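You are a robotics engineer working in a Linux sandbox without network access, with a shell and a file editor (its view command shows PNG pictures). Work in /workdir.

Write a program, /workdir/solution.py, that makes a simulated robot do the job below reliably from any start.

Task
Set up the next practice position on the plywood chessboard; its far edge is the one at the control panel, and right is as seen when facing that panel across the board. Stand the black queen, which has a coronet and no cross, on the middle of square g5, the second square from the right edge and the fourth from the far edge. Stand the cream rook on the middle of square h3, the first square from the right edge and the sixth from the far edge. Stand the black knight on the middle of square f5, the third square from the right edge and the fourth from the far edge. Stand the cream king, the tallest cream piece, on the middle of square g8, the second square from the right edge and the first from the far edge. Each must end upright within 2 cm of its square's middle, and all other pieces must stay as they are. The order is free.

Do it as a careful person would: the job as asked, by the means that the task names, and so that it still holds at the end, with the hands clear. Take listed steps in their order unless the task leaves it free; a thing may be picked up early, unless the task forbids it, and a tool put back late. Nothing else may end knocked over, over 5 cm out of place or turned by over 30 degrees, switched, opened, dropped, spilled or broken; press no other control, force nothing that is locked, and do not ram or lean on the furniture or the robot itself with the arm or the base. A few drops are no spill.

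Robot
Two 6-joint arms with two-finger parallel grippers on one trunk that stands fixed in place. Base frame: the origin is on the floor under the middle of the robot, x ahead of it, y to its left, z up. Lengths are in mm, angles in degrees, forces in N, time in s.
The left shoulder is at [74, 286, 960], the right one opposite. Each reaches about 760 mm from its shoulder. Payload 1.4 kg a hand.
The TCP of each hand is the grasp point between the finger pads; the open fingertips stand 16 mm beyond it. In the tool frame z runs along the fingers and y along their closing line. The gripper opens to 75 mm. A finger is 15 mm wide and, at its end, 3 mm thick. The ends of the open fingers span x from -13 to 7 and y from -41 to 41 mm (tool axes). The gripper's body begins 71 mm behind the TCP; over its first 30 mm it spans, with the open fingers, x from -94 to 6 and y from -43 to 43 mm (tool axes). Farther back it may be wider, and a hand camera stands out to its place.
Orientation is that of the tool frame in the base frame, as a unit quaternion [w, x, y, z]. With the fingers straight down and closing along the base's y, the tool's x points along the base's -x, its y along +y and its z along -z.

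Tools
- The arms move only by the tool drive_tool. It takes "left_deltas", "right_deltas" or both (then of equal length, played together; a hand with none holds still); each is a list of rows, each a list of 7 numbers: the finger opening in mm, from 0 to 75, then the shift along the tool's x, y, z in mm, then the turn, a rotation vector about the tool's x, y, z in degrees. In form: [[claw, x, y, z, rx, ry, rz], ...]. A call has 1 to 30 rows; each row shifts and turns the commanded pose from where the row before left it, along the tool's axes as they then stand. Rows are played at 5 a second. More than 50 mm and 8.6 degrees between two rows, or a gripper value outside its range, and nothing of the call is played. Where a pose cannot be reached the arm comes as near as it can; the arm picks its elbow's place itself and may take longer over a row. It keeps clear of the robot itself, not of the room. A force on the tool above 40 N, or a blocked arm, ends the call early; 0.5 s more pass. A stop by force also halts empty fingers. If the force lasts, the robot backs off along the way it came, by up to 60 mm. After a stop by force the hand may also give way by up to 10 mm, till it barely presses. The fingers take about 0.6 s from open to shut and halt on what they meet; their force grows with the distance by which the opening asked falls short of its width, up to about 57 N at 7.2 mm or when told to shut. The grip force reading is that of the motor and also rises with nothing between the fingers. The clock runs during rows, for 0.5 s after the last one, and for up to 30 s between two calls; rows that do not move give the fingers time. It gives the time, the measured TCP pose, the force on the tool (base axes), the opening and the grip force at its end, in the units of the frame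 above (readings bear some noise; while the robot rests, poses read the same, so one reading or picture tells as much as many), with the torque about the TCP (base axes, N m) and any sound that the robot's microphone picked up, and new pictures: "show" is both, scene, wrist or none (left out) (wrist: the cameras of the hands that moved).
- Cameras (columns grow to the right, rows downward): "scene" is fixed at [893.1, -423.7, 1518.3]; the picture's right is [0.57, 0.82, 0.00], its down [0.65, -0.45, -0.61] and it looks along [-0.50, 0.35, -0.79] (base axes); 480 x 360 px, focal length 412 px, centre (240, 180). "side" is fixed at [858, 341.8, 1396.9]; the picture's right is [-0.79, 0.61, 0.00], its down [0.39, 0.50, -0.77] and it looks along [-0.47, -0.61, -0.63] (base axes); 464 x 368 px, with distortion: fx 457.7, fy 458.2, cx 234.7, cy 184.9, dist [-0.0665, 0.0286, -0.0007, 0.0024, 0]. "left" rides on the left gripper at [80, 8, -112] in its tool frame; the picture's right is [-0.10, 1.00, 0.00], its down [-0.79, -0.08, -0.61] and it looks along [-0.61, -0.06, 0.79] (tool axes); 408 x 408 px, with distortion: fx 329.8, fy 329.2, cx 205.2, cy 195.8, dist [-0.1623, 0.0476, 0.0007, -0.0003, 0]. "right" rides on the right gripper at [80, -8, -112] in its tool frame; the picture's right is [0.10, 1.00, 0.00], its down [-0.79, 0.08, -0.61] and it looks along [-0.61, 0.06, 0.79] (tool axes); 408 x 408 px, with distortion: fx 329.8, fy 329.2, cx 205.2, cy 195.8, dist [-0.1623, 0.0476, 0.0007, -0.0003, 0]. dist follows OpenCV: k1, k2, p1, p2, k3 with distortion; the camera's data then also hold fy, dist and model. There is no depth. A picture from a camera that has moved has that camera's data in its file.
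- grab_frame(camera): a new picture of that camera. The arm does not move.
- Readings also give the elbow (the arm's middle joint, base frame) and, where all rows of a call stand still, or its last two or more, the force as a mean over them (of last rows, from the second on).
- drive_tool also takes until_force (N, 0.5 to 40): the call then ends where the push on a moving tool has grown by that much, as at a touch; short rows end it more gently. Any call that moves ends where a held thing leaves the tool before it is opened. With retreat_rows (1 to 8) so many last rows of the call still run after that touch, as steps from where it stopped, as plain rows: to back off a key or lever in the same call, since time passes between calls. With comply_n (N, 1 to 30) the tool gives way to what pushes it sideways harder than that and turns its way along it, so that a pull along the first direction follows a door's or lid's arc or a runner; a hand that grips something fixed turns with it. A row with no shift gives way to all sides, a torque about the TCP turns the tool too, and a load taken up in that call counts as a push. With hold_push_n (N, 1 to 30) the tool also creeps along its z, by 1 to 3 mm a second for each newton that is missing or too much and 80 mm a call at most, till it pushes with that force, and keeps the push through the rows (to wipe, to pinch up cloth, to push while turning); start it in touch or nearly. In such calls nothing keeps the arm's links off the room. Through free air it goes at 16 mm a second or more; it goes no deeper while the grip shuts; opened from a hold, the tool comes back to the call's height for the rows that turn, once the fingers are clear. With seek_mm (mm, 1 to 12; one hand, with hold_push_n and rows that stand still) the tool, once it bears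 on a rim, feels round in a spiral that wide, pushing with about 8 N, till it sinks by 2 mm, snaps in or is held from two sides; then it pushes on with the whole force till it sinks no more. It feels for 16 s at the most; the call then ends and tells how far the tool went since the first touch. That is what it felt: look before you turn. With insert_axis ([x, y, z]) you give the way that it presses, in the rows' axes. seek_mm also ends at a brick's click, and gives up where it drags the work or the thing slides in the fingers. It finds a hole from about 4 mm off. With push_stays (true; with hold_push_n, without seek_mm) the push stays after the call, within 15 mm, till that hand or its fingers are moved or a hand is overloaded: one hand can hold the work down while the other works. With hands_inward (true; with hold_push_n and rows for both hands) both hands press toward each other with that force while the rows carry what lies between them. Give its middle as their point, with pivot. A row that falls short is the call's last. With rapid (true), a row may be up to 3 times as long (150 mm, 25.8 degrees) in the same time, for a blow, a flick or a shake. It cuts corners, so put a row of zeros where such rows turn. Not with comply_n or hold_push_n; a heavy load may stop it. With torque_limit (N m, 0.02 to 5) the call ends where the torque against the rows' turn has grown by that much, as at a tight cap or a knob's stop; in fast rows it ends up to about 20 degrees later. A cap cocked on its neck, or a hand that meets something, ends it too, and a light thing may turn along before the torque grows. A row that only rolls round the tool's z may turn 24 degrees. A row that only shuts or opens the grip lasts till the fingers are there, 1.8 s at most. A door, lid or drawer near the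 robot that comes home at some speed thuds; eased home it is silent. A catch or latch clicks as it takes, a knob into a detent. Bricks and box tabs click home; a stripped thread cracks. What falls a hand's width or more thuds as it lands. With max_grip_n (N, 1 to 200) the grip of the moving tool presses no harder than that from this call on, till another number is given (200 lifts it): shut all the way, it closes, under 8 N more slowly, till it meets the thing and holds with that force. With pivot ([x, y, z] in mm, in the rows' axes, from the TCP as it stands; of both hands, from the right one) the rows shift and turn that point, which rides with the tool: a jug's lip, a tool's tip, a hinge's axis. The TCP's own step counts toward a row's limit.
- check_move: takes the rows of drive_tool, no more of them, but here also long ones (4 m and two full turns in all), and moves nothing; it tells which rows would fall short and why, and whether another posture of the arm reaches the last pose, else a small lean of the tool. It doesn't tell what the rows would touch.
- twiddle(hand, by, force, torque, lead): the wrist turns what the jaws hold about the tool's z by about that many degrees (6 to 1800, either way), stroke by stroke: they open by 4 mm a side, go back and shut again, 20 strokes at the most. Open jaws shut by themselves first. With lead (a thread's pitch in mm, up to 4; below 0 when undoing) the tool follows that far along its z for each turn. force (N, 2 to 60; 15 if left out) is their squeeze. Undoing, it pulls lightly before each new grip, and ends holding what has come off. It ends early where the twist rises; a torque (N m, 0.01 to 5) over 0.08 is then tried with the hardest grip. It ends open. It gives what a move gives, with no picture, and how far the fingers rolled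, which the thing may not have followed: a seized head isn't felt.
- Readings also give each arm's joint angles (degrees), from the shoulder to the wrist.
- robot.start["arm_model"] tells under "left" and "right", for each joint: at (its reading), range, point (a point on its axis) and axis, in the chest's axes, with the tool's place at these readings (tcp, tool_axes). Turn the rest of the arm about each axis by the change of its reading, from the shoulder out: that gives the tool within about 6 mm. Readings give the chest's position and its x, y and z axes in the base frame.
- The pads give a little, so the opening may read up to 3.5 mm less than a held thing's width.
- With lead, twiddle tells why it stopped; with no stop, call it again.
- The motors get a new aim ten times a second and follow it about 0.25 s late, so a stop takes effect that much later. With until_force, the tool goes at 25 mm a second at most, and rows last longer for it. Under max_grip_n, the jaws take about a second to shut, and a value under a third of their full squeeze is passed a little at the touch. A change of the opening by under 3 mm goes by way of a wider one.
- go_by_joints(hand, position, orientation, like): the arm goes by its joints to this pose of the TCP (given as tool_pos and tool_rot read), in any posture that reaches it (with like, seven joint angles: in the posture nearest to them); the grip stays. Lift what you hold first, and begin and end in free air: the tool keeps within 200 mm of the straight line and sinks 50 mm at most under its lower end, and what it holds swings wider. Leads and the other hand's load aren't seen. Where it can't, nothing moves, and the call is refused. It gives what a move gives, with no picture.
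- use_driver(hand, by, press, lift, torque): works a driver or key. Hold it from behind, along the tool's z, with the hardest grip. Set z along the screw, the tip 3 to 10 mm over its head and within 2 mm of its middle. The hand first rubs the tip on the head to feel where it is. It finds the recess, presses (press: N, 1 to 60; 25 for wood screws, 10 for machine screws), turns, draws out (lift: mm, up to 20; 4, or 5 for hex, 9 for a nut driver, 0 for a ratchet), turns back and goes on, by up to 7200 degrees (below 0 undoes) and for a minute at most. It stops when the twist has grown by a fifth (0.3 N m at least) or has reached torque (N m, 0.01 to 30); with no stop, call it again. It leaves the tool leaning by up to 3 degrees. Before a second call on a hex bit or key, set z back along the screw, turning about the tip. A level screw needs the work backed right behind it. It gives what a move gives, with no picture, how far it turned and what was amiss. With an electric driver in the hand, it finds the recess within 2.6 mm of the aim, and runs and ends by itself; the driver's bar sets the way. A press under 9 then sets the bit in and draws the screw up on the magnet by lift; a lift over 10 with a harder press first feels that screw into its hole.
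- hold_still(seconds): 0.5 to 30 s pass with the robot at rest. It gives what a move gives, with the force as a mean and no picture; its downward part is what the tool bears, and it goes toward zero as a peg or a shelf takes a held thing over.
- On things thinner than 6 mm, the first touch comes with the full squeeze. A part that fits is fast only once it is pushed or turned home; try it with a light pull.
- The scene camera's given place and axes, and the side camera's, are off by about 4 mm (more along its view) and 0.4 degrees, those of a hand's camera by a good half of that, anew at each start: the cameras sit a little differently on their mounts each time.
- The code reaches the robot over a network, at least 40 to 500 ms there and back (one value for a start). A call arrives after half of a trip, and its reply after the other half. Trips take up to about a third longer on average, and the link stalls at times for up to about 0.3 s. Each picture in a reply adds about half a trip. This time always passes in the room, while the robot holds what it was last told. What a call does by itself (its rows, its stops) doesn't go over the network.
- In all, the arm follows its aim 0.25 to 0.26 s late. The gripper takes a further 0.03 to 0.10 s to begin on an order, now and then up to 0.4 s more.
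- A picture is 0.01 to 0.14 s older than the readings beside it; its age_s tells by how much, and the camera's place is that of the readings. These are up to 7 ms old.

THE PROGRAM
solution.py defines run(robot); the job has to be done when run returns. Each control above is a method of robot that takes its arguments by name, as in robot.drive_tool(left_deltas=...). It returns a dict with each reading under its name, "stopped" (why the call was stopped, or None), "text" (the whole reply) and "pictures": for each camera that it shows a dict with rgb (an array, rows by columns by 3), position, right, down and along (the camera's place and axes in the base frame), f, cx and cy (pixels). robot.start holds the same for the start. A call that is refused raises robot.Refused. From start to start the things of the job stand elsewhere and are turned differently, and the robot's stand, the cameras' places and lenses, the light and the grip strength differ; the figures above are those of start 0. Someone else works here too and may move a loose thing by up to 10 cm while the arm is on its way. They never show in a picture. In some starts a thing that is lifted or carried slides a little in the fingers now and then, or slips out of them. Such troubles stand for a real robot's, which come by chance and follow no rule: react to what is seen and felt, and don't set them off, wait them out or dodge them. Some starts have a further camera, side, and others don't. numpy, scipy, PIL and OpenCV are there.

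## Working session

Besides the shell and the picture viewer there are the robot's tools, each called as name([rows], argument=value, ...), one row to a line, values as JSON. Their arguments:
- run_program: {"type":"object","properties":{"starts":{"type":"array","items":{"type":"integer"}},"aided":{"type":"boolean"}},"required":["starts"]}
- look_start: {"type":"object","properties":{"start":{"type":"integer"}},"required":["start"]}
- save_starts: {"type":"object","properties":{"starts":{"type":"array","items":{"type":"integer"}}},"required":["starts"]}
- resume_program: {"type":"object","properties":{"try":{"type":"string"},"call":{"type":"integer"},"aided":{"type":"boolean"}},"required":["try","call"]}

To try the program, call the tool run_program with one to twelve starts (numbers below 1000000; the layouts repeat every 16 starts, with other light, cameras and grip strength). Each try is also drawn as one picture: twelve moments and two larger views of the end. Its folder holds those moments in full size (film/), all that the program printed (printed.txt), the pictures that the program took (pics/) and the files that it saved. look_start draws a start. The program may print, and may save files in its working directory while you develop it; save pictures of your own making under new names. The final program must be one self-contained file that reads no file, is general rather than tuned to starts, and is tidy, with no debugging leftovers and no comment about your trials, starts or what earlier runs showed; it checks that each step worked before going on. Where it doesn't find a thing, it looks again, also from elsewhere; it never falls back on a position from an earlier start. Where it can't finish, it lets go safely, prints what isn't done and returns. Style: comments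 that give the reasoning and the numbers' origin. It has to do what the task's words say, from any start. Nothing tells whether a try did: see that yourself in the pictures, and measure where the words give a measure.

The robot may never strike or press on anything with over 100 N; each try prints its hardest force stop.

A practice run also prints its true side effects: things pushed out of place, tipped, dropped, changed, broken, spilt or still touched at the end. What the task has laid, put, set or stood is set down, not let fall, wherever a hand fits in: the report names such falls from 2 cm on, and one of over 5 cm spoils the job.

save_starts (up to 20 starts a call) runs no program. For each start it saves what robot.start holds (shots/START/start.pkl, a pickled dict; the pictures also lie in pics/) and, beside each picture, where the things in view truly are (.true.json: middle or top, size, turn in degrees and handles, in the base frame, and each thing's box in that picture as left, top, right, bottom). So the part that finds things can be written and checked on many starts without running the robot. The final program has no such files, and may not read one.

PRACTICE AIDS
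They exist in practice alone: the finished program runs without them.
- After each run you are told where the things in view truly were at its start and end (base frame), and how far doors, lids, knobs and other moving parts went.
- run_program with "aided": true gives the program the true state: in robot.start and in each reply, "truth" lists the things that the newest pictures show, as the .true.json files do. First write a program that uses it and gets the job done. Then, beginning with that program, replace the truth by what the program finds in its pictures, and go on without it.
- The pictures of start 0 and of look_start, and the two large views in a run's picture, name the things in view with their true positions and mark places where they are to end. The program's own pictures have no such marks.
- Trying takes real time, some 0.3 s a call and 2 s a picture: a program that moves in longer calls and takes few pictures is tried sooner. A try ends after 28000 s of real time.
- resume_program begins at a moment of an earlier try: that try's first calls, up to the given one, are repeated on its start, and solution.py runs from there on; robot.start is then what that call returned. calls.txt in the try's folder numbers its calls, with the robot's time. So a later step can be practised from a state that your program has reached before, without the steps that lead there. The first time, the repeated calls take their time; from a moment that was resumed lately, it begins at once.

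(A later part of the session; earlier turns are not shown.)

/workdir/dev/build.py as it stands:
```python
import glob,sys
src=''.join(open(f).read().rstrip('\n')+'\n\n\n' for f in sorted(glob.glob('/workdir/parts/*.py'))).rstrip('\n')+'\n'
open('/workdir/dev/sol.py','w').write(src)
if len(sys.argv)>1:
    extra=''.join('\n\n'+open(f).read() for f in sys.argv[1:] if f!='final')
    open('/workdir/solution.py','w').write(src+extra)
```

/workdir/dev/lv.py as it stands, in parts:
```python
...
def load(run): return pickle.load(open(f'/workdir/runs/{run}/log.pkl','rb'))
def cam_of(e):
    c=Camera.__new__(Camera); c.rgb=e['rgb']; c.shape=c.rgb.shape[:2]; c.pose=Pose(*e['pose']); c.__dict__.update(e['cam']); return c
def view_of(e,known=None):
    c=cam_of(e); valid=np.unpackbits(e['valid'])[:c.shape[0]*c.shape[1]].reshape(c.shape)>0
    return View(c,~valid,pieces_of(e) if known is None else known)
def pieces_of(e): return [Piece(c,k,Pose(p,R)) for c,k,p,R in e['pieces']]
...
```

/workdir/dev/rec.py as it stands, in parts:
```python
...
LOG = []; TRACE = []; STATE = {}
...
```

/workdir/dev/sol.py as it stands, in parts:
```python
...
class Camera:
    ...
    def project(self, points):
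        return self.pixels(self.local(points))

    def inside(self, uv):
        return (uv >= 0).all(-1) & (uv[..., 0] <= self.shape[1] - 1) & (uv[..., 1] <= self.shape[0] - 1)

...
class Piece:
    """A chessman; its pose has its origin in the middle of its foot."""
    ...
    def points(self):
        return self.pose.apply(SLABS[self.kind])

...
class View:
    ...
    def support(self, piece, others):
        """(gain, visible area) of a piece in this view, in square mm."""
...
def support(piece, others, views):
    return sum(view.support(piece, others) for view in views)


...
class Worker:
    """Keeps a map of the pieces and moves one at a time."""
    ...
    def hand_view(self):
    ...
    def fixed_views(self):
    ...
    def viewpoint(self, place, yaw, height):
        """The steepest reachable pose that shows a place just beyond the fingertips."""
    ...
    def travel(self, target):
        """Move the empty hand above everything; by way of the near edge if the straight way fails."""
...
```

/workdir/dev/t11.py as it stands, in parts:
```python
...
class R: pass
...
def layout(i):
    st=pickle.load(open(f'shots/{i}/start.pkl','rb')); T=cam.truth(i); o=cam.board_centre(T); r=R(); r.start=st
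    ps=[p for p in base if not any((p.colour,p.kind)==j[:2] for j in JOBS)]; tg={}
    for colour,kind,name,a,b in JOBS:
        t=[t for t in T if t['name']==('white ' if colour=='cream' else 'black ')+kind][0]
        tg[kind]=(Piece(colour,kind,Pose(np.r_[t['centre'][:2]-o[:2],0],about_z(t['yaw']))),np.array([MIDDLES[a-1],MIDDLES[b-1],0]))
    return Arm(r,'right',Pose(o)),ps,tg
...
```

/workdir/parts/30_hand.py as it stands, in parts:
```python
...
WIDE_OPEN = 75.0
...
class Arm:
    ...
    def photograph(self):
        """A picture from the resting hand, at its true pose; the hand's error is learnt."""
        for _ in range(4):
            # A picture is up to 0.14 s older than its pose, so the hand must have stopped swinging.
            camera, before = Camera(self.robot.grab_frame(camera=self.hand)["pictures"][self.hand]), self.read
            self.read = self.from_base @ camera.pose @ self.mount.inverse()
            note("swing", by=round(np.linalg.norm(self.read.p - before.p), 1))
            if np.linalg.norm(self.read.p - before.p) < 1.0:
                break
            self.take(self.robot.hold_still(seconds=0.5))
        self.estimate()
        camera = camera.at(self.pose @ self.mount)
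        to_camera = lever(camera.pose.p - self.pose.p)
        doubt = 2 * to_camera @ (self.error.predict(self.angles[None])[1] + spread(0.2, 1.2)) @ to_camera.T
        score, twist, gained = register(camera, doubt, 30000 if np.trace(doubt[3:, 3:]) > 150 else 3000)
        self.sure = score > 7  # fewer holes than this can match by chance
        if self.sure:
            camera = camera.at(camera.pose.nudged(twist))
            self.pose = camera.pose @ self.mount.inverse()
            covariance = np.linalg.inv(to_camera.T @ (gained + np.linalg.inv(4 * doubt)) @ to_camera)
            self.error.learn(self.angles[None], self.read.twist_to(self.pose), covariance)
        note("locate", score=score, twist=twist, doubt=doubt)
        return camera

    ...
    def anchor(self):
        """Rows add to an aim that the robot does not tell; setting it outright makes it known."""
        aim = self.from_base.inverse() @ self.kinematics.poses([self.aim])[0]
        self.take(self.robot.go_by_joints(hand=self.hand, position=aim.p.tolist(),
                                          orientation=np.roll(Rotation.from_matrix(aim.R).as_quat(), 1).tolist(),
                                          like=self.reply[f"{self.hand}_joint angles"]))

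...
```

```bash
cd /workdir; python3 dev/sm.py 017; for r in runs/017*; do grep swing $r/trace.txt | sed 's/.*=//' | tr '\n' ' '; echo; done
```

```text
== 017_start6 views 156 {'scene', 'side', 'hand'}  471.0 cpu 97.413000843
   follow miss mean [ 0.  -0.5  0.4] sd [0.9 0.9 1.8] max [3.2 2.7 7.1] sag [-0.01, 0.09, -0.55, 0.25, 0.01, 0.02]
   grasp miss [1.3, 2.4, 1.2, 2.5] widths ['16.4', '16.7', '20.1', '21.4'] lifts ['15', '14', '16', '13', '16', '15', '0', '0', '16', '19', '17', '18', '16', '18', '15', '0', '0', '13', '14', '15', '16', '16', '0', '0', '15', '13', '15', '13', '13', '0', '0']
    42.2 PLAN black knight [-128.4 75.2 0. ] cost 8.0 tilt 45 h 40.0 yaw 60.0 -> 20.0 open 41 clear 20 19 n 29 lift 15
    149.8 PLAN cream rook [-172. -198.8 0. ] cost 5.3 tilt 24 h 43.0 yaw 0.0 -> 10.0 open 39 clear 22 21 n 39 lift 15
    267.9 PLAN black queen [-20.4 -10.7 0. ] cost 8.7 tilt 57 h 52.0 yaw 30.0 -> 30.0 open 41 clear 18 15 n 23 lift 15
    371.7 PLAN cream king [ -29.4 -192.8 0. ] cost 9.2 tilt 51 h 55.0 yaw 10.0 -> -40.0 open 42 clear 17 18 n 24 lift 15
== 017_start7 views 119 {'scene', 'side', 'hand'}  278.3 cpu 73.448959918
   follow miss mean [ 0.2 -0.3  0.5] sd [0.8 0.9 1.8] max [2.6 2.7 5.3] sag [0.01, -0.12, -0.13, 0.03, -0.06, -0.04]
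   grasp miss [1.3, 1.9, 2.5] widths ['18.2', '17.1', '16.8'] lifts ['14', '19', '20', '20', '17', '18', '0', '0', '16', '15', '14', '14', '15', '16', '14', '0', '0', '13', '11', '16', '16', '0', '0']
    37.7 PLAN black knight [-140.2 67.8 0. ] cost 10.1 tilt 48 h 40.0 yaw 70.0 -> -10.0 open 45 clear 15 17 n 32 lift 15
    124.6 PLAN cream rook [-182.6 -174.8 0. ] cost 5.5 tilt 24 h 43.0 yaw 0.0 -> 10.0 open 39 clear 22 21 n 36 lift 15
    212.8 PLAN black queen [-41.4 -58. 0. ] cost 7.8 tilt 51 h 60.0 yaw 0.0 -> 30.0 open 41 clear 21 15 n 19 lift 15
== 017_start8 views 133 {'scene', 'side', 'hand'}  289.6 cpu 88.065187237
   follow miss mean [ 0.1 -0.4  0.7] sd [1. 1. 2.] max [2.7 2.7 6.6] sag [-0.01, -0.03, -0.36, 0.09, -0.06, 0.01]
   grasp miss [1.5, 1.0, 2.9] widths ['12.9', '17.1', '20.1'] lifts ['11', '13', '13', '13', '16', '12', '0', '0', '15', '19', '17', '17', '16', '17', '13', '0', '0', '12', '13', '16', '17', '18', '0', '0']
     33.2 windows found=[(7, 'something cream has turned up on the board')]
    67.7 PLAN black knight [-124.7 113.5 0. ] cost 8.9 tilt 45 h 40.0 yaw 60.0 -> 20.0 open 43 clear 18 18 n 33 lift 15
    151.7 PLAN cream rook [-187. -177.1 0. ] cost 5.0 tilt 21 h 43.0 yaw 0.0 -> 10.0 open 39 clear 22 22 n 36 lift 15
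    226.9 PLAN black queen [-21.1 -9.8 0. ] cost 8.5 tilt 54 h 52.0 yaw 30.0 -> 30.0 open 41 clear 23 13 n 22 lift 15
== 017_start9 views 159 {'scene', 'side', 'hand'}  384.6 cpu 98.14019930799999
   follow miss mean [-0.1 -0.4  0.4] sd [1.  1.  1.9] max [3.2 3.5 6.1] sag [-0.01, -0.01, -0.39, 0.3, 0.02, 0.01]
   grasp miss [0.5, 1.9, 1.3, 1.5] widths ['16.7', '16.5', '16.9', '21.3'] lifts ['11', '16', '17', '13', '13', '12', '0', '0', '17', '16', '19', '18', '19', '18', '18', '17', '0', '0', '11', '13', '15', '14', '15', '0', '0', '11', '16', '14', '16', '19', '0', '0']
    37.3 PLAN black knight [-136.7 97.3 0. ] cost 9.5 tilt 42 h 40.0 yaw 30.0 -> 10.0 open 46 clear 18 18 n 34 lift 15
    132.6 PLAN cream rook [-159.1 -201.8 0. ] cost 6.8 tilt 27 h 43.0 yaw -30.0 -> 10.0 open 39 clear 21 18 n 43 lift 15
    215.8 PLAN black queen [-25.5 -18.8 0. ] cost 9.3 tilt 60 h 60.0 yaw 30.0 -> 40.0 open 41 clear 17 19 n 24 lift 15
    318.4 PLAN cream king [ -29.2 -192.8 0. ] cost 9.2 tilt 51 h 55.0 yaw 10.0 -> -40.0 open 42 clear 17 19 n 24 lift 15
0.5 0.8 0.3 0.5 0.4 0.7 0.3 0.7 0.8 0.9 0.8 0.9 0.6 0.8 0.6 1.0 0.5 0.5 0.7 0.7 0.5 0.6 0.8 0.3 0.9 0.6 1.9 0.6 0.3 0.6 2.1 0.7 0.3 0.5 0.6 1.1 0.5 0.4 0.3 0.4 0.7 1.1 0.5 0.7 0.4 0.8 0.7 0.5 0.8 0.2 1.3 0.6 0.3 1.4 0.7 0.4 0.4 1.0 0.5 1.9 0.6 2.9 0.3 0.9 0.6 0.6 1.7 0.8 1.0 0.2 0.8 0.8 0.5 0.5 0.7 0.5 0.2 0.6 1.4 0.7 0.7 1.0 0.6 0.5 1.0 0.3 0.6 0.6 0.7 0.2 0.6 0.4 0.8 0.8 0.7 1.5 0.9 0.3 1.1 0.5 1.4 0.3 1.2 0.6 0.3 0.5 0.5 
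0.2 0.7 0.6 0.9 0.5 0.8 0.3 0.6 1.8 0.4 0.5 1.3 0.3 0.3 0.2 0.4 0.4 0.3 0.3 0.6 0.7 1.0 0.4 0.8 0.4 1.7 1.0 0.7 0.8 0.7 0.6 0.2 0.5 0.5 0.3 1.2 0.5 0.7 0.6 0.4 2.3 0.4 0.3 0.4 0.5 0.6 0.5 0.3 0.2 0.5 1.0 0.3 0.8 0.4 0.2 0.7 0.5 0.7 1.2 0.9 0.7 0.7 0.8 0.8 0.8 0.9 0.3 0.1 0.4 0.5 0.8 0.6 0.8 0.6 0.6 0.2 0.4 0.3 
0.4 0.8 0.3 0.6 0.7 0.1 0.3 0.9 0.7 0.3 0.6 1.2 0.3 0.6 0.6 1.2 0.7 0.2 1.0 0.9 1.0 0.9 1.3 1.1 1.1 1.1 0.8 0.8 0.8 0.8 0.6 0.7 1.1 0.8 0.9 0.7 0.4 0.7 0.9 0.4 0.5 0.5 0.2 0.8 1.2 0.4 0.5 0.6 0.4 0.7 0.6 0.5 0.2 0.3 0.6 0.2 0.4 0.6 0.5 0.3 0.4 0.2 0.8 0.3 0.8 0.6 0.6 1.6 0.6 0.8 0.9 1.0 0.6 0.8 0.9 0.8 1.4 0.6 0.6 0.7 0.6 0.5 0.6 0.6 0.8 0.5 2.1 0.7 0.6 0.5 0.4 
0.4 0.8 0.4 0.5 1.0 1.0 1.1 1.0 0.7 0.4 0.1 0.7 0.2 0.8 2.1 0.9 0.4 0.4 0.9 1.5 0.8 1.4 1.1 1.1 1.1 1.2 1.3 1.3 1.3 0.4 0.4 0.8 0.2 0.4 1.4 0.5 3.3 0.3 1.9 1.3 1.4 1.3 1.1 1.1 1.0 0.8 0.3 0.9 0.5 0.6 0.6 0.6 0.9 0.5 0.6 0.4 0.4 0.5 0.4 0.3 0.5 0.9 0.6 0.6 0.6 0.7 1.0 0.9 0.8 0.6 0.4 0.9 1.1 0.6 1.2 1.0 0.9 0.8 1.2 1.1 1.0 1.0 0.9 1.2 1.1 1.1 1.1 1.0 1.2 1.2 1.1 1.2 1.2 1.2 1.2 1.3 1.1 1.0 1.0 1.1 0.2 0.6 1.2 0.8 0.3 1.0 1.0 1.0 1.2 1.3 1.2 0.5 0.5 1.1 0.9 0.5 1.7 0.9 0.8 0.5 0.8 0.8 0.7 0.8 1.0 0.9 0.7 0.6 0.2 0.5 0.7 0.3 1.1 1.0 0.6 0.5 0.5 1.3 0.6 
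```

```bash
cd /workdir && grep -A6 ' map ' runs/017_start7/trace.txt | cut -c1-170 | grep -v -e windows -e PLAN -e play; grep -A6 ' map ' runs/017_start8/trace.txt | cut -c1-170| grep -v -e windows -e PLAN -e play | head -20; python3 dev/lv.py 017_start7 1 2 3 9
```

```text
  37.7 map 28 views 11
  37.7      black queen [-41.4 -58.    0. ] 0 [ 8709.9 10774.5] margin 1420 TRUE [-42. -58.] z0.0 tilt 0 yaw 114.0
  37.7      black queen [138.6 193.3   0. ] 0 [1568.1 1831.6] margin 17 TRUE [-42. -58.] z0.0 tilt 0 yaw 114.0
  37.7      black knight [-140.2   67.8    0. ] -82 [7583.9 8891.7] margin 1203 TRUE [-141.   66.] z0.0 tilt 0 yaw -83.0
  37.7      cream rook [-182.6 -174.8    0. ] 0 [4147.5 5331.4] margin 634 TRUE [-183. -175.] z0.0 tilt 0 yaw -19.0
--
 124.6 map 28 views 11
 124.6      black queen [-41.4 -58.    0. ] 0 [ 8784.  10792.3] margin 1370 TRUE [-42. -58.] z0.0 tilt 0 yaw 114.0
 124.6      black queen [138.6 193.3   0. ] 0 [1557.8 1819.2] margin 20 TRUE [-42. -58.] z0.0 tilt 0 yaw 114.0
 124.6      black knight [-84.2 -25.3   0. ] -178 [7565.7 8602.7] margin 849 TRUE [-87. -26.] z0.0 tilt 0 yaw 176.0
 124.6      cream rook [-182.6 -174.8    0. ] 0 [4278.6 5436.2] margin 667 TRUE [-183. -175.] z0.0 tilt 0 yaw -19.0
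--
 212.8 map 28 views 11
 212.8      black queen [-41.4 -58.    0. ] 0 [ 8738.2 10733.1] margin 1354 TRUE [-42. -58.] z0.0 tilt 0 yaw 114.0
 212.8      black queen [138.6 193.3   0. ] 0 [1572.7 1822.4] margin 15 TRUE [-42. -58.] z0.0 tilt 0 yaw 114.0
 212.8      black knight [-84.2 -25.3   0. ] 174 [7725.1 8985. ] margin 933 TRUE [-87. -26.] z0.0 tilt 0 yaw 176.0
 212.8      cream rook [-190.    80.9    0. ] 10 [3447.7 4878.4] margin 532 TRUE [-190.   81.] z0.0 tilt 0 yaw -9.0
--
 278.3 map 28 views 11
 278.3      black queen [138.6 193.3   0. ] 0 [1580.8 1832.4] margin 12 TRUE [-133.  -27.] z0.0 tilt 0 yaw 143.0
 278.3      black queen [-132.2  -26.4    0. ] 29 [ 8484.3 12027.9] margin 1051 TRUE [-133.  -27.] z0.0 tilt 0 yaw 143.0
 278.3      black knight [-84.2 -25.3   0. ] -178 [5232.6 6030.2] margin 964 TRUE [-87. -26.] z0.0 tilt 0 yaw 176.0
 278.3      cream rook [-190.    80.9    0. ] 10 [3468.4 4832.8] margin 530 TRUE [-190.   81.] z0.0 tilt 0 yaw -9.0
 278.3 cpu 73.448959918
  33.2 map 27 views 11
  33.2      black queen [139.1 193.1   0. ] 0 [1178.1 1762.1] margin 54 TRUE [-22. -10.] z0.0 tilt 0 yaw -147.0
  33.2      black queen [-21.1  -9.8   0. ] 0 [5588.  8514.7] margin 848 TRUE [-22. -10.] z0.0 tilt 0 yaw -147.0
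  33.2      black knight [-124.7  113.5    0. ] -98 [6273.4 7800.2] margin 752 TRUE [-126.  111.] z0.0 tilt 0 yaw -93.0
  33.2      cream rook [-187.  -177.1    0. ] 0 [3628.5 4614.3] margin 514 TRUE [-187. -177.] z0.0 tilt 0 yaw -139.0
--
  67.7 map 29 views 11
  67.7      black queen [139.1 193.1   0. ] 0 [1205.3 1744.8] margin 50 TRUE [-22. -10.] z0.0 tilt 0 yaw -147.0
  67.7      black queen [-21.1  -9.8   0. ] 0 [5885.7 8602.5] margin 918 TRUE [-22. -10.] z0.0 tilt 0 yaw -147.0
  67.7      black knight [-124.7  113.5    0. ] -98 [6371.3 7806.3] margin 780 TRUE [-126.  111.] z0.0 tilt 0 yaw -93.0
  67.7      cream rook [-187.  -177.1    0. ] 0 [3934.5 4872.7] margin 581 TRUE [-187. -177.] z0.0 tilt 0 yaw -139.0
--
 151.7 map 29 views 11
 151.7      black queen [139.1 193.1   0. ] 0 [1194.8 1744.5] margin 54 TRUE [-22. -10.] z0.0 tilt 0 yaw -147.0
 151.7      black queen [-21.1  -9.8   0. ] 0 [5788.8 8313.8] margin 852 TRUE [-22. -10.] z0.0 tilt 0 yaw -147.0
 151.7      black knight [-83.4 -28.1   0. ] -155 [6378.  8838.9] margin 383 TRUE [-85. -30.] z0.0 tilt 0 yaw -159.0
 151.7      cream rook [-187.  -177.1    0. ] 0 [3741.7 4624.5] margin 559 TRUE [-187. -177.] z0.0 tilt 0 yaw -139.0
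--
 226.9 map 29 views 11
 226.9      black queen [139.1 193.1   0. ] 0 [1183.3 1714.4] margin 59 TRUE [-22. -10.] z0.0 tilt 0 yaw -147.0
```

View /workdir/v/lv.png

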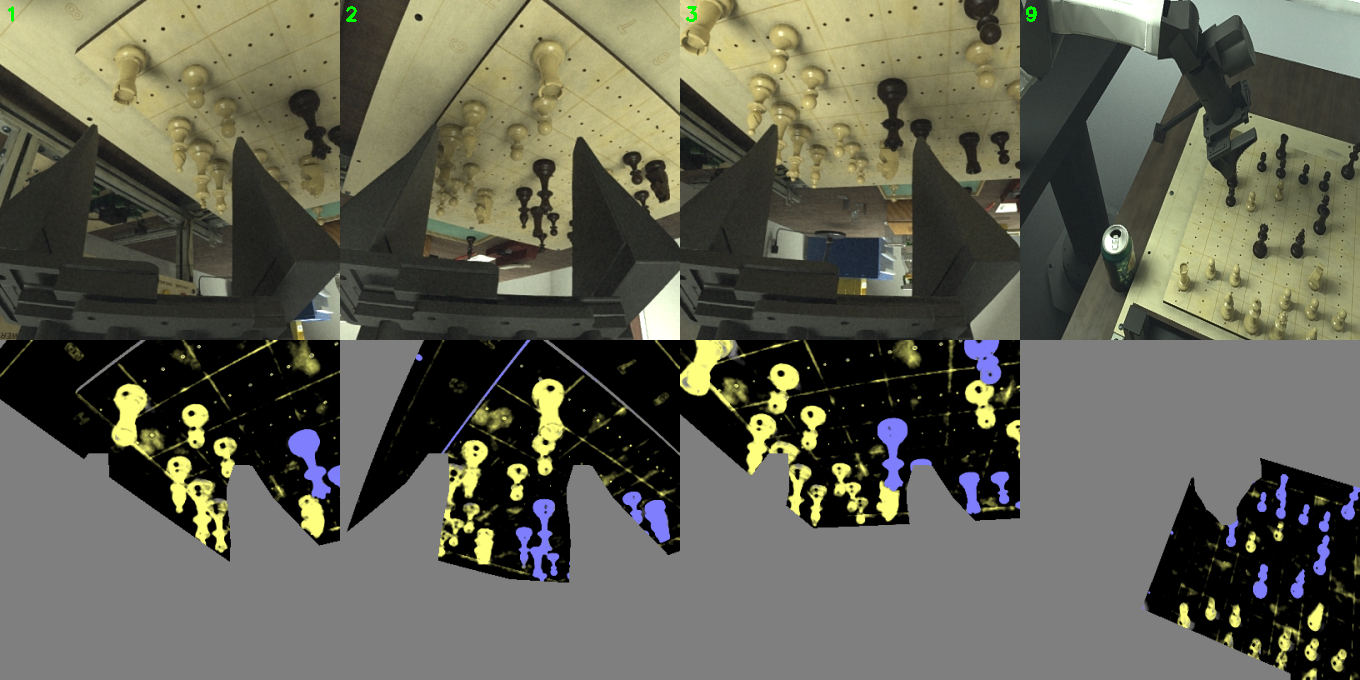

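```bash
cd /workdir && export OMP_NUM_THREADS=1 && cat > dev/t17.py <<'E'
import sys,glob; sys.path.insert(0,'/workdir/dev')
from lv import *
np.set_printoptions(precision=0,suppress=True,linewidth=200)
for run in sys.argv[1:]:
    o,L=load(run)
    n=[i for i,e in enumerate(L) if e['pieces']][0]
    P=pieces_of(L[n]); V=[view_of(e,[]) for e in L[:n]]
    print(run,len(P),n)
    for p in P:
        if p.colour=='cream' and p.pose.p[1]<-150 and p.kind in('king','queen','bishop') or p.kind in('king','queen'):
            O=[q for q in P if q is not p]
            s={k:np.array([v.support(Piece(p.colour,k,p.pose),O)[0] for v in V]) for k in ('king','queen','bishop')}
            print('  ',p,p.pose.p[:2],{k:int(x.sum()) for k,x in s.items()},s['king']-s['queen'])
E
python3 dev/t17.py 017_start6 017_start7 017_start8 017_start9 016_start0 016_start1 016_start2 016_start4
```

```text
017_start6 28 11
   black king [137. 191.] {'king': 1496, 'queen': 1475, 'bishop': 1263} [ 0.  0. -0.  0. -7.  0.  9.  0.  4.  0. 15.]
   black queen [-20. -11.] {'king': 5429, 'queen': 6329, 'bishop': 5014} [   0.    0. -123.  -64. -140. -214.  -94.  -78.  -92.  -46.  -49.]
   cream bishop [ -81. -191.] {'king': 1622, 'queen': 2175, 'bishop': 3656} [ -26. -120. -100.  -52. -141.    0.    0.  -10.    0.  -67.  -38.]
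   cream bishop [  81. -190.] {'king': 551, 'queen': 748, 'bishop': 1348} [-18.  -4.   0. -41. -29.   0.   0.   0.   0. -78. -27.]
   cream king [ -29. -193.] {'king': 3155, 'queen': 3085, 'bishop': 2340} [  7.  63.  -6.   3. -34.   0.   0.  37.   0.  17. -15.]
   cream queen [  21. -194.] {'king': 1821, 'queen': 2178, 'bishop': 1791} [ -42.  -93.    0.  -33. -106.    0.    0.   -2.    0.  -52.  -29.]
017_start7 28 11
   black queen [-41. -58.] {'king': 7290, 'queen': 8709, 'bishop': 6457} [ -15. -229. -120. -208. -156. -251. -102.    0. -239.  -56.  -44.]
   black queen [139. 193.] {'king': 1551, 'queen': 1568, 'bishop': 1256} [-0.  0. -1.  0. -9.  0. -1.  0. -1. -4.  0.]
   cream bishop [ -80. -191.] {'king': 1933, 'queen': 2393, 'bishop': 3582} [ -30.  -96.  -97.  -41. -140.    0.    0.  -14.    0.  -22.  -22.]
   cream queen [ -28. -193.] {'king': 2735, 'queen': 2773, 'bishop': 2078} [-14.  39. -20.   4. -70.   0.   0.  22.   0. -10.  12.]
   cream bishop [  81. -190.] {'king': 371, 'queen': 545, 'bishop': 1060} [-30.  -4.   0. -40. -35.   0.   0.   0.   0. -36. -30.]
   cream queen [  22. -195.] {'king': 1376, 'queen': 1715, 'bishop': 1412} [ -61.  -81.    0.  -66. -114.    0.    0.   -5.    0.  -13.    0.]
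017_start8 27 11
   black queen [139. 193.] {'king': 1124, 'queen': 1178, 'bishop': 1106} [  0.   0.  -3.   0. -19.   0. -13.   0. -11.   0.  -9.]
   black queen [-21. -10.] {'king': 4673, 'queen': 5587, 'bishop': 4740} [   0.    0. -122.  -80. -160. -202.  -71.  -80.  -83.  -53.  -64.]
   cream bishop [ -81. -191.] {'king': 2048, 'queen': 2499, 'bishop': 3590} [ -39. -116.  -79.  -42. -102.    0.    0.  -10.    0.  -63.    0.]
   cream bishop [  81. -191.] {'king': 610, 'queen': 727, 'bishop': 1074} [ -4.   0.   0. -42. -12.   0.   0.   0.   0. -59.   0.]
017_start9 28 11
   black queen [-26. -19.] {'king': 5032, 'queen': 5958, 'bishop': 5081} [   0.  -16. -124.  -57. -145. -211. -101.  -97.  -59.  -76.  -40.]
   cream bishop [ -81. -191.] {'king': 1779, 'queen': 2282, 'bishop': 3687} [ -21.  -72.  -90.  -55. -141.    0.    0.  -14.    0.  -81.  -29.]
   black queen [138. 192.] {'king': 837, 'queen': 880, 'bishop': 796} [  0.   0.  -1.   0. -11.   0.  -9.   0. -17.   0.  -5.]
   cream bishop [  81. -190.] {'king': 467, 'queen': 651, 'bishop': 1146} [-11.  -4.   0. -45. -26.   0.   0.   0.   0. -94.  -5.]
   cream king [ -29. -193.] {'king': 2947, 'queen': 2932, 'bishop': 2228} [ 11.  41. -15.   2. -72.   0.   0.  19.   0.  34.  -6.]
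   cream queen [  21. -194.] {'king': 1865, 'queen': 2162, 'bishop': 1825} [  -6.  -50.    0.  -34. -111.    0.    0.    1.    0.  -80.  -17.]
016_start0 28 11
   black queen [138. 192.] {'king': 1372, 'queen': 1389, 'bishop': 1199} [  0.   0.  -3.   0. -11.   0.  -5.   0.   4.  -2.   0.]
   black queen [-51. -45.] {'king': 6798, 'queen': 8002, 'bishop': 6028} [  -8. -198. -105. -178. -146. -183. -182.   -3.  -99.  -37.  -64.]
   cream bishop [ -81. -191.] {'king': 1930, 'queen': 2327, 'bishop': 3429} [-52. -54. -75. -50. -89.   0.   0. -27.   0. -31. -20.]
   cream king [ -30. -187.] {'king': 3024, 'queen': 2979, 'bishop': 2370} [ 3. 21.  2. -1. -5.  0.  0. 16.  0. -4. 14.]
   cream bishop [  81. -190.] {'king': 319, 'queen': 449, 'bishop': 851} [-25.  -8.   0. -40. -36.   0.   0.   0.   0.   0. -20.]
   cream queen [  22. -195.] {'king': 1380, 'queen': 1675, 'bishop': 1444} [ -65.  -46.   -4.  -39. -130.    0.    0.   -1.    0.   -1.   -9.]
016_start1 28 11
   black queen [-24.  -9.] {'king': 5249, 'queen': 6020, 'bishop': 4806} [   0.  -14. -129.  -56. -149. -119.  -86.  -69.  -68.  -39.  -41.]
   black queen [138. 192.] {'king': 1459, 'queen': 1482, 'bishop': 1201} [  0.   0.  -1.   0.  -2.   0.  -5.   0.   5.  -0. -20.]
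   cream bishop [ -81. -191.] {'king': 1868, 'queen': 2353, 'bishop': 3549} [ -18. -109. -101.  -45. -145.    0.    0.  -16.    0.  -38.  -13.]
   cream king [ -29. -193.] {'king': 2888, 'queen': 2869, 'bishop': 2215} [ -9.  48.  -4.   4. -35.   0.   0.  16.   0.  -4.   2.]
   cream queen [  22. -195.] {'king': 1204, 'queen': 1512, 'bishop': 1233} [ -57.  -88.    0.  -49. -109.    0.    0.   -1.    0.   -1.   -3.]
   cream bishop [  81. -190.] {'king': 277, 'queen': 414, 'bishop': 754} [-43.  -6.   0. -47. -32.   0.   0.   0.   0.   0. -11.]
016_start2 28 11
   black queen [-29. -22.] {'king': 5812, 'queen': 6809, 'bishop': 5560} [ -36.  -19. -136.  -48. -158. -211. -116. -119.  -74.  -34.  -45.]
   black queen [139. 194.] {'king': 1295, 'queen': 1348, 'bishop': 1158} [  0.   0.  -2.   0. -10.   0.  -2.   0. -10.   0. -29.]
   cream bishop [ -81. -191.] {'king': 1888, 'queen': 2292, 'bishop': 3621} [-44. -93. -37. -51. -89.   0.   0. -10.   0. -50. -29.]
   cream king [ -30. -168.] {'king': 3151, 'queen': 3135, 'bishop': 2524} [  2.   7.   1.  12. -16.   0.   0.  11.   0.  10. -11.]
   cream queen [  21. -194.] {'king': 2020, 'queen': 2346, 'bishop': 1896} [ -47.  -53.    0.  -26. -114.    0.    0.   -0.    0.  -54.  -31.]
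   cream bishop [  81. -191.] {'king': 600, 'queen': 797, 'bishop': 1434} [-22.   0.   0. -43. -33.   0.   0.   0.   0. -56. -43.]
016_start4 28 11
   black queen [137. 192.] {'king': 2189, 'queen': 2214, 'bishop': 1744} [  0.   0.   2.   0.  -2.   0.  -3.   0.   2. -19.  -6.]
   black queen [-55. -57.] {'king': 7263, 'queen': 8517, 'bishop': 6445} [ -55. -223.  -93. -195. -111. -201.  -74.    0. -233.  -26.  -44.]
   cream bishop [ -81. -191.] {'king': 1944, 'queen': 2408, 'bishop': 3608} [ -19. -109.  -87.  -48. -155.    0.    0.  -12.    0.  -28.   -5.]
   cream queen [  22. -194.] {'king': 1519, 'queen': 1807, 'bishop': 1451} [ -47.  -99.    0.  -35. -102.    0.    0.   -2.    0.   -6.    2.]
   cream king [ -28. -193.] {'king': 2991, 'queen': 2962, 'bishop': 2212} [ -4.  47.  -7.  13. -57.   0.   0.  25.   0.   1.  12.]
   cream bishop [  81. -190.] {'king': 572, 'queen': 717, 'bishop': 1088} [-59.  -7.   0. -39. -30.   0.   0.   0.   0.   0. -10.]
```

```bash
cd /workdir && export OMP_NUM_THREADS=1 && cat > dev/t18.py <<'E'
import sys,glob; sys.path.insert(0,'/workdir/dev')
from lv import *
np.set_printoptions(precision=0,suppress=True,linewidth=200)
o,L=load('017_start8')
for n in (11,22): print([(str(p),p.pose.p[:2]) for p in pieces_of(L[n]) if p.pose.p[1]<-110])
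tiles=[]
for run,kind,col in (('017_start6','king','cream'),('017_start9','king','cream'),('017_start6','queen','black')):
    o,L=load(run); c=[]
    for i,e in enumerate(L):
        if e['name']!='hand' or e['load']: continue
        P=[p for p in pieces_of(e) if (p.colour,p.kind)==(col,kind) and p.pose.p[0]<0]
        if not P: continue
        cam=cam_of(e); uv=cam.project(P[0].points().reshape(-1,3))
        if cam.inside(uv).all(): c.append((np.linalg.norm(cam.pose.p-P[0].middle),i,P[0]))
    c.sort(key=lambda x:x[0]); row=[]
    for d,i,p in c[2:14:2]:
        cam=cam_of(L[i]); m=cam.project(p.middle); S=cam.focal[0]/d*60; k=300/(2*S)
        M=np.array([[k,0,110-k*m[0]],[0,k,150-k*m[1]]])
        img=cv2.warpAffine(np.clip(cam.rgb*(200/np.percentile(cam.rgb,97)),0,255).astype(np.uint8),M,(220,300),flags=cv2.INTER_CUBIC)
        mask=np.zeros((300,220),np.uint8)
        for s in cam.project(p.points()): cv2.fillConvexPoly(mask,cv2.convexHull(np.rint((s@M[:,:2].T+M[:,2])*16).astype(np.int32)),255,shift=4)
        cs,_=cv2.findContours(mask,cv2.RETR_EXTERNAL,cv2.CHAIN_APPROX_NONE)
        for q in cs: img[q[::3,0,1],q[::3,0,0]]=(255,0,0)
        row.append(img[::-1,::-1])
    tiles.append(np.hstack(row))
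cv2.imwrite('v/lv.png',np.vstack(tiles)[...,::-1])
E
python3 dev/t18.py
```

```text
[('cream rook', array([-187., -177.])), ('cream bishop', array([ -81., -191.])), ('cream knight', array([  -4., -191.])), ('cream pawn', array([-134., -138.])), ('cream pawn', array([ -80., -133.])), ('cream bishop', array([  81., -191.])), ('cream pawn', array([  28., -136.])), ('cream pawn', array([  83., -134.])), ('cream pawn', array([ 136., -134.]))]
[('cream rook', array([-187., -177.])), ('cream bishop', array([ -81., -191.])), ('cream queen', array([ -23., -188.])), ('cream pawn', array([-134., -138.])), ('cream pawn', array([ -80., -133.])), ('cream bishop', array([  81., -191.])), ('cream pawn', array([  28., -136.])), ('cream pawn', array([  83., -134.])), ('cream pawn', array([ 136., -134.])), ('cream pawn', array([ 116., -243.])), ('cream queen', array([  21., -194.]))]
```

View /workdir/v/lv.png

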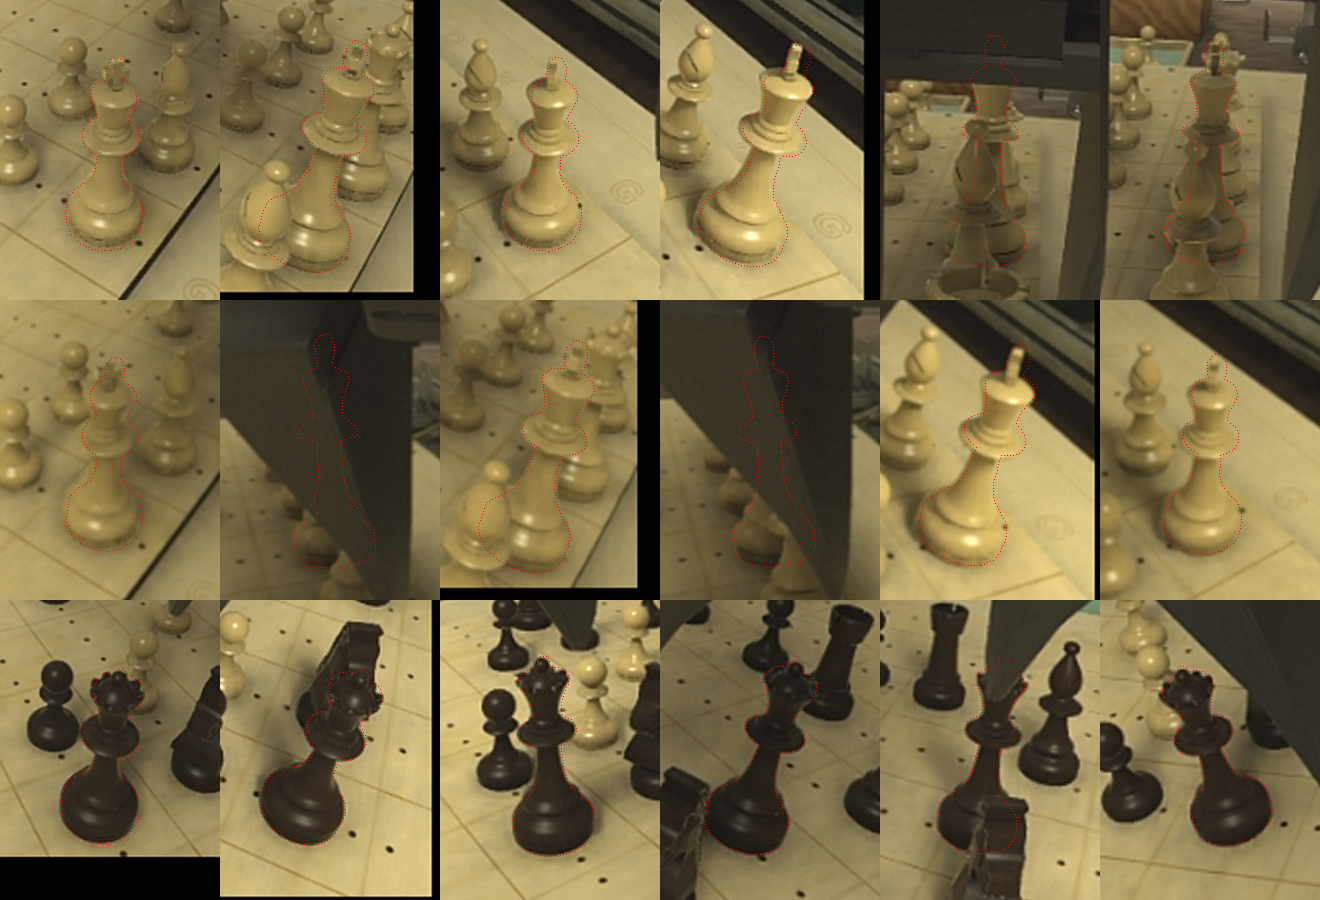

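```bash
cd /workdir && export OMP_NUM_THREADS=1 && cat dev/t11.py | head -30; ls shots | tr '\n' ' '
```

```text
import sys,time,pickle; sys.path.insert(0,'/workdir/dev')
import sol,cam
from t4 import *
sol.note=lambda *a,**k:None
class R: pass
base=[Piece(p.colour,p.kind,p.pose) for p in pickle.load(open('v/views.pkl','rb'))[1][3]]
def layout(i):
    st=pickle.load(open(f'shots/{i}/start.pkl','rb')); T=cam.truth(i); o=cam.board_centre(T); r=R(); r.start=st
    ps=[p for p in base if not any((p.colour,p.kind)==j[:2] for j in JOBS)]; tg={}
    for colour,kind,name,a,b in JOBS:
        t=[t for t in T if t['name']==('white ' if colour=='cream' else 'black ')+kind][0]
        tg[kind]=(Piece(colour,kind,Pose(np.r_[t['centre'][:2]-o[:2],0],about_z(t['yaw']))),np.array([MIDDLES[a-1],MIDDLES[b-1],0]))
    return Arm(r,'right',Pose(o)),ps,tg
def show(pl,t0):
    p=pl.piece
    if not pl.grasp: print('  ',p,'NO WAY','t %.1f'%(time.time()-t0)); return
    g=pl.grasp; print('  ',p,p.pose.p[:2].round(),'cost %.1f'%pl.cost,'tilt',g.tilt,'h',g.pose.p[2],'yaw',g.yaw,'->',pl.stand.yaw,'open',g.opening,'clear %.0f %.0f'%(g.clearance,pl.stand.clearance),'n',len(pl.path),'lift %.0f'%(max(q.p[2] for q in pl.path)-g.pose.p[2]),'t %.1f'%(time.time()-t0),flush=True)
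if __name__=='__main__':
  for i in map(int,sys.argv[1:]):
    arm,ps,tg=layout(i); print(i)
    for order in (['queen','knight','rook','king'],['knight','queen']):
        cur={k:v[0] for k,v in tg.items()}
        for k in order:
            t0=time.time(); pl=plan_move(arm,cur[k],ps+[v for kk,v in cur.items() if kk!=k],tg[k][1]); show(pl,t0)
            cur[k]=cur[k].at(Pose(tg[k][1],about_z(pl.stand.yaw-pl.grasp.yaw)@cur[k].pose.R if pl.grasp else None))
0 1 10 11 12 13 14 15 16 17 18 19 2 20 21 22 23 24 25 26 27 28 29 3 30 31 32 33 34 35 36 37 38 39 4 40 41 42 43 44 45 46 47 48 49 5 50 51 52 53 54 55 6 7 8 9 
```

```bash
cd /workdir && export OMP_NUM_THREADS=1 && cat > dev/t19.py <<'E'
import sys; sys.path.insert(0,'/workdir/dev')
from t11 import *
np.set_printoptions(precision=0,suppress=True,linewidth=200)
for i in (0,7):
    arm,ps,tg=layout(i); w=Worker.__new__(Worker); w.arm=arm
    print(i, {k:(v[0].pose.p[:2]) for k,v in tg.items()})
    for place in ((-30,-170),(-100,-170),(-30,-40),(-120,80)):
      for h in (135,200,260):
        out=[]
        for yaw in (-70,-50,-30,0,30,60):
            p=w.viewpoint(np.array(place),yaw,h)
            if p:
                eye=(p@arm.mount).p; top=np.r_[place,86]; b=eye+(top-eye)*eye[2]/(eye[2]-86)
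                out.append(f'{yaw}:t{np.degrees(np.arccos(-p.R[2,2])):.0f} eye{eye} top>{b[:2]}')
        print(place,h,' | '.join(out))
for i in range(16):
    arm,ps,tg=layout(i); print(i,-arm.from_base.p[1] if 0 else arm.from_base.p[1].round(),{k:(v[0].pose.p[:2].round().tolist()) for k,v in tg.items()})
E
python3 dev/t19.py
```

```text
0 {'queen': array([-51., -45.]), 'knight': array([-112.,   78.]), 'rook': array([-165., -201.]), 'king': array([ -30., -187.])}
(-30, -170) 135 -30:t32 eye[-266.  -50.  187.] top>[ 170. -271.] | 0:t29 eye[-275. -184.  194.] top>[ 165. -159.] | 30:t47 eye[-391. -402.  153.] top>[433. 128.]
(-30, -170) 200 -30:t29 eye[-333.  -17.  259.] top>[ 121. -246.] | 0:t23 eye[-317. -187.  271.] top>[ 103. -162.] | 30:t35 eye[-370. -391.  246.] top>[153. -51.]
(-30, -170) 260 -30:t32 eye[-447.   42.  312.] top>[ 128. -250.] | 0:t23 eye[-387. -192.  331.] top>[  95. -162.] | 30:t29 eye[-387. -403.  319.] top>[102. -84.]
(-100, -170) 135 -50:t32 eye[-280.   23.  187.] top>[  53. -334.] | -30:t23 eye[-290.  -75.  206.] top>[  35. -238.] | 0:t20 eye[-297. -182.  212.] top>[  34. -162.] | 30:t41 eye[-387. -355.  167.] top>[204.  26.]
(-100, -170) 200 -30:t20 eye[-338.  -52.  277.] top>[   7. -223.] | 0:t17 eye[-344. -186.  283.] top>[   6. -163.] | 30:t29 eye[-384. -356.  259.] top>[ 41. -78.]
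(-100, -170) 260 -30:t26 eye[-449.    5.  325.] top>[  25. -233.] | 0:t20 eye[-428. -191.  337.] top>[  12. -163.] | 30:t26 eye[-426. -384.  325.] top>[ 17. -93.]
(-30, -40) 135 -30:t41 eye[-334.  116.  167.] top>[ 292. -205.] | 0:t29 eye[-275.  -54.  194.] top>[165. -29.] | 30:t32 eye[-251. -184.  187.] top>[158.  82.]
(-30, -40) 200 0:t26 eye[-342.  -58.  265.] top>[120. -31.] | 30:t26 eye[-291. -212.  265.] top>[95. 42.]
(-30, -40) 260 0:t23 eye[-387.  -62.  331.] top>[ 95. -32.] | 30:t26 eye[-356. -254.  325.] top>[87. 37.]
(-120, 80) 135 0:t26 eye[-347.   67.  200.] top>[51. 90.] | 30:t26 eye[-310.  -45.  200.] top>[ 23. 174.] | 60:t29 eye[-231. -139.  194.] top>[-32. 254.]
(-120, 80) 200 0:t23 eye[-407.   63.  271.] top>[13. 88.] | 30:t20 eye[-341.  -67.  277.] top>[-21. 146.] | 60:t29 eye[-273. -223.  259.] top>[-44. 231.]
(-120, 80) 260 0:t26 eye[-510.   57.  325.] top>[20. 88.] | 30:t20 eye[-393. -102.  337.] top>[-26. 142.]
7 {'queen': array([-42., -58.]), 'knight': array([-141.,   66.]), 'rook': array([-183., -175.]), 'king': array([ -29., -193.])}
(-30, -170) 135 -50:t44 eye[-285.  107.  160.] top>[ 268. -493.] | -30:t32 eye[-264.  -51.  187.] top>[ 169. -272.] | 0:t29 eye[-274. -183.  194.] top>[ 164. -160.] | 30:t47 eye[-388. -399.  153.] top>[433. 127.]
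(-30, -170) 200 -30:t26 eye[-308.  -30.  265.] top>[ 103. -237.] | 0:t23 eye[-316. -187.  271.] top>[ 103. -162.] | 30:t35 eye[-368. -389.  245.] top>[153. -52.]
(-30, -170) 260 -30:t29 eye[-409.   22.  319.] top>[ 110. -241.] | 0:t23 eye[-386. -191.  331.] top>[  95. -163.]
(-100, -170) 135 -50:t29 eye[-267.    8.  194.] top>[  33. -312.] | -30:t20 eye[-276.  -82.  212.] top>[  20. -230.] | 0:t20 eye[-296. -182.  212.] top>[  33. -162.] | 30:t41 eye[-385. -353.  167.] top>[204.  25.]
(-100, -170) 200 -30:t20 eye[-337.  -52.  277.] top>[   6. -223.] | 0:t17 eye[-343. -186.  283.] top>[   6. -163.] | 30:t29 eye[-383. -354.  259.] top>[ 41. -78.]
(-100, -170) 260 -30:t23 eye[-419.  -10.  331.] top>[  12. -226.] | 0:t20 eye[-427. -190.  337.] top>[  12. -163.]
(-30, -40) 135 -30:t38 eye[-305.  101.  174.] top>[ 240. -179.] | 0:t29 eye[-274.  -53.  194.] top>[164. -30.] | 30:t32 eye[-250. -183.  187.] top>[157.  82.]
(-30, -40) 200 -30:t32 eye[-358.  127.  252.] top>[ 140. -127.] | 0:t26 eye[-341.  -57.  265.] top>[119. -32.] | 30:t26 eye[-290. -210.  265.] top>[95. 42.]
(-30, -40) 260 0:t23 eye[-386.  -61.  331.] top>[ 95. -33.] | 30:t26 eye[-355. -253.  325.] top>[87. 37.]
(-120, 80) 135 -30:t38 eye[-395.  221.  174.] top>[150. -59.] | 0:t23 eye[-331.   68.  206.] top>[31. 89.] | 30:t23 eye[-296.  -36.  206.] top>[  6. 163.] | 60:t29 eye[-230. -137.  194.] top>[-32. 254.]
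(-120, 80) 200 0:t20 eye[-384.   64.  277.] top>[-1. 87.] | 30:t20 eye[-341.  -66.  277.] top>[-21. 146.] | 60:t29 eye[-273. -221.  259.] top>[-44. 230.]
(-120, 80) 260 0:t23 eye[-476.   59.  331.] top>[ 5. 87.] | 30:t20 eye[-393. -101.  337.] top>[-27. 142.]
0 100.0 {'queen': [-51.0, -45.0], 'knight': [-112.0, 78.0], 'rook': [-165.0, -201.0], 'king': [-30.0, -187.0]}
1 100.0 {'queen': [-24.0, -9.0], 'knight': [-126.0, 95.0], 'rook': [-200.0, -158.0], 'king': [-29.0, -193.0]}
2 150.0 {'queen': [-30.0, -22.0], 'knight': [-127.0, 107.0], 'rook': [-190.0, -180.0], 'king': [-30.0, -168.0]}
3 100.0 {'queen': [-50.0, -58.0], 'knight': [-112.0, 85.0], 'rook': [-162.0, -195.0], 'king': [-29.0, -193.0]}
4 150.0 {'queen': [-55.0, -57.0], 'knight': [-128.0, 115.0], 'rook': [-181.0, -201.0], 'king': [-29.0, -193.0]}
5 100.0 {'queen': [-18.0, -59.0], 'knight': [-133.0, 94.0], 'rook': [-183.0, -200.0], 'king': [-30.0, -160.0]}
6 150.0 {'queen': [-21.0, -11.0], 'knight': [-130.0, 73.0], 'rook': [-172.0, -199.0], 'king': [-29.0, -193.0]}
7 150.0 {'queen': [-42.0, -58.0], 'knight': [-141.0, 66.0], 'rook': [-183.0, -175.0], 'king': [-29.0, -193.0]}
8 150.0 {'queen': [-22.0, -10.0], 'knight': [-126.0, 111.0], 'rook': [-187.0, -177.0], 'king': [-24.0, -188.0]}
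9 100.0 {'queen': [-26.0, -19.0], 'knight': [-136.0, 97.0], 'rook': [-159.0, -202.0], 'king': [-29.0, -193.0]}
10 150.0 {'queen': [-19.0, -6.0], 'knight': [-118.0, 76.0], 'rook': [-172.0, -188.0], 'king': [-29.0, -193.0]}
11 150.0 {'queen': [-22.0, -26.0], 'knight': [-127.0, 85.0], 'rook': [-163.0, -202.0], 'king': [-29.0, -193.0]}
12 150.0 {'queen': [-37.0, -15.0], 'knight': [-133.0, 98.0], 'rook': [-189.0, -184.0], 'king': [-29.0, -193.0]}
13 150.0 {'queen': [-34.0, -58.0], 'knight': [-135.0, 72.0], 'rook': [-186.0, -157.0], 'king': [-29.0, -193.0]}
14 150.0 {'queen': [-39.0, -26.0], 'knight': [-122.0, 98.0], 'rook': [-181.0, -158.0], 'king': [-29.0, -193.0]}
15 150.0 {'queen': [-25.0, -29.0], 'knight': [-116.0, 77.0], 'rook': [-168.0, -201.0], 'king': [-28.0, -171.0]}
```

```bash
cd /workdir && export OMP_NUM_THREADS=1 && sed -i 's/if np.linalg.norm(self.read.p - before.p) < 1.0:/if np.linalg.norm(self.read.p - before.p) < 2.0:/' parts/30_hand.py && cat > dev/exp4.py <<'E'
XL = [((-160, -150), 0, 180), ((-130, -170), -40, 135), ((-100, -170), -50, 135), ((-30, -170), -30, 135), ((-30, -170), -30, 200), ((-30, -170), -35, 260), ((-30, -170), 0, 200),
      ((-30, -170), 30, 200), ((-100, -170), 30, 170), ((-120, -170), 30, 135), ((-40, -100), -20, 135), ((-60, -20), -25, 200), ((-30, -40), 40, 135), ((-30, -40), 35, 200),
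      ((-120, 60), 60, 135), ((-130, 90), 25, 135), ((-140, 80), -15, 135), ((-30, 60), 20, 135), ((-30, 100), 25, 200)]
def run(robot):
    w = Worker(robot)
    w.arm.opening = WIDE_OPEN
    for k, (place, yaw, h) in enumerate(XL):
        pose = w.viewpoint(place, yaw, h)
        if not pose: print('no', k, end=' '); continue
        try: w.travel(pose)
        except Trouble as t: print('T', k, end=' '); continue
        if k == 0: w.arm.anchor()
        w.hand_view(); LOG[-1]['look'] = k; LOG[-1]['sure'] = w.arm.sure
    w.fixed_views()
E
python3 dev/build.py dev/exp4.py dev/rec.py
```

```text
(no output)
```

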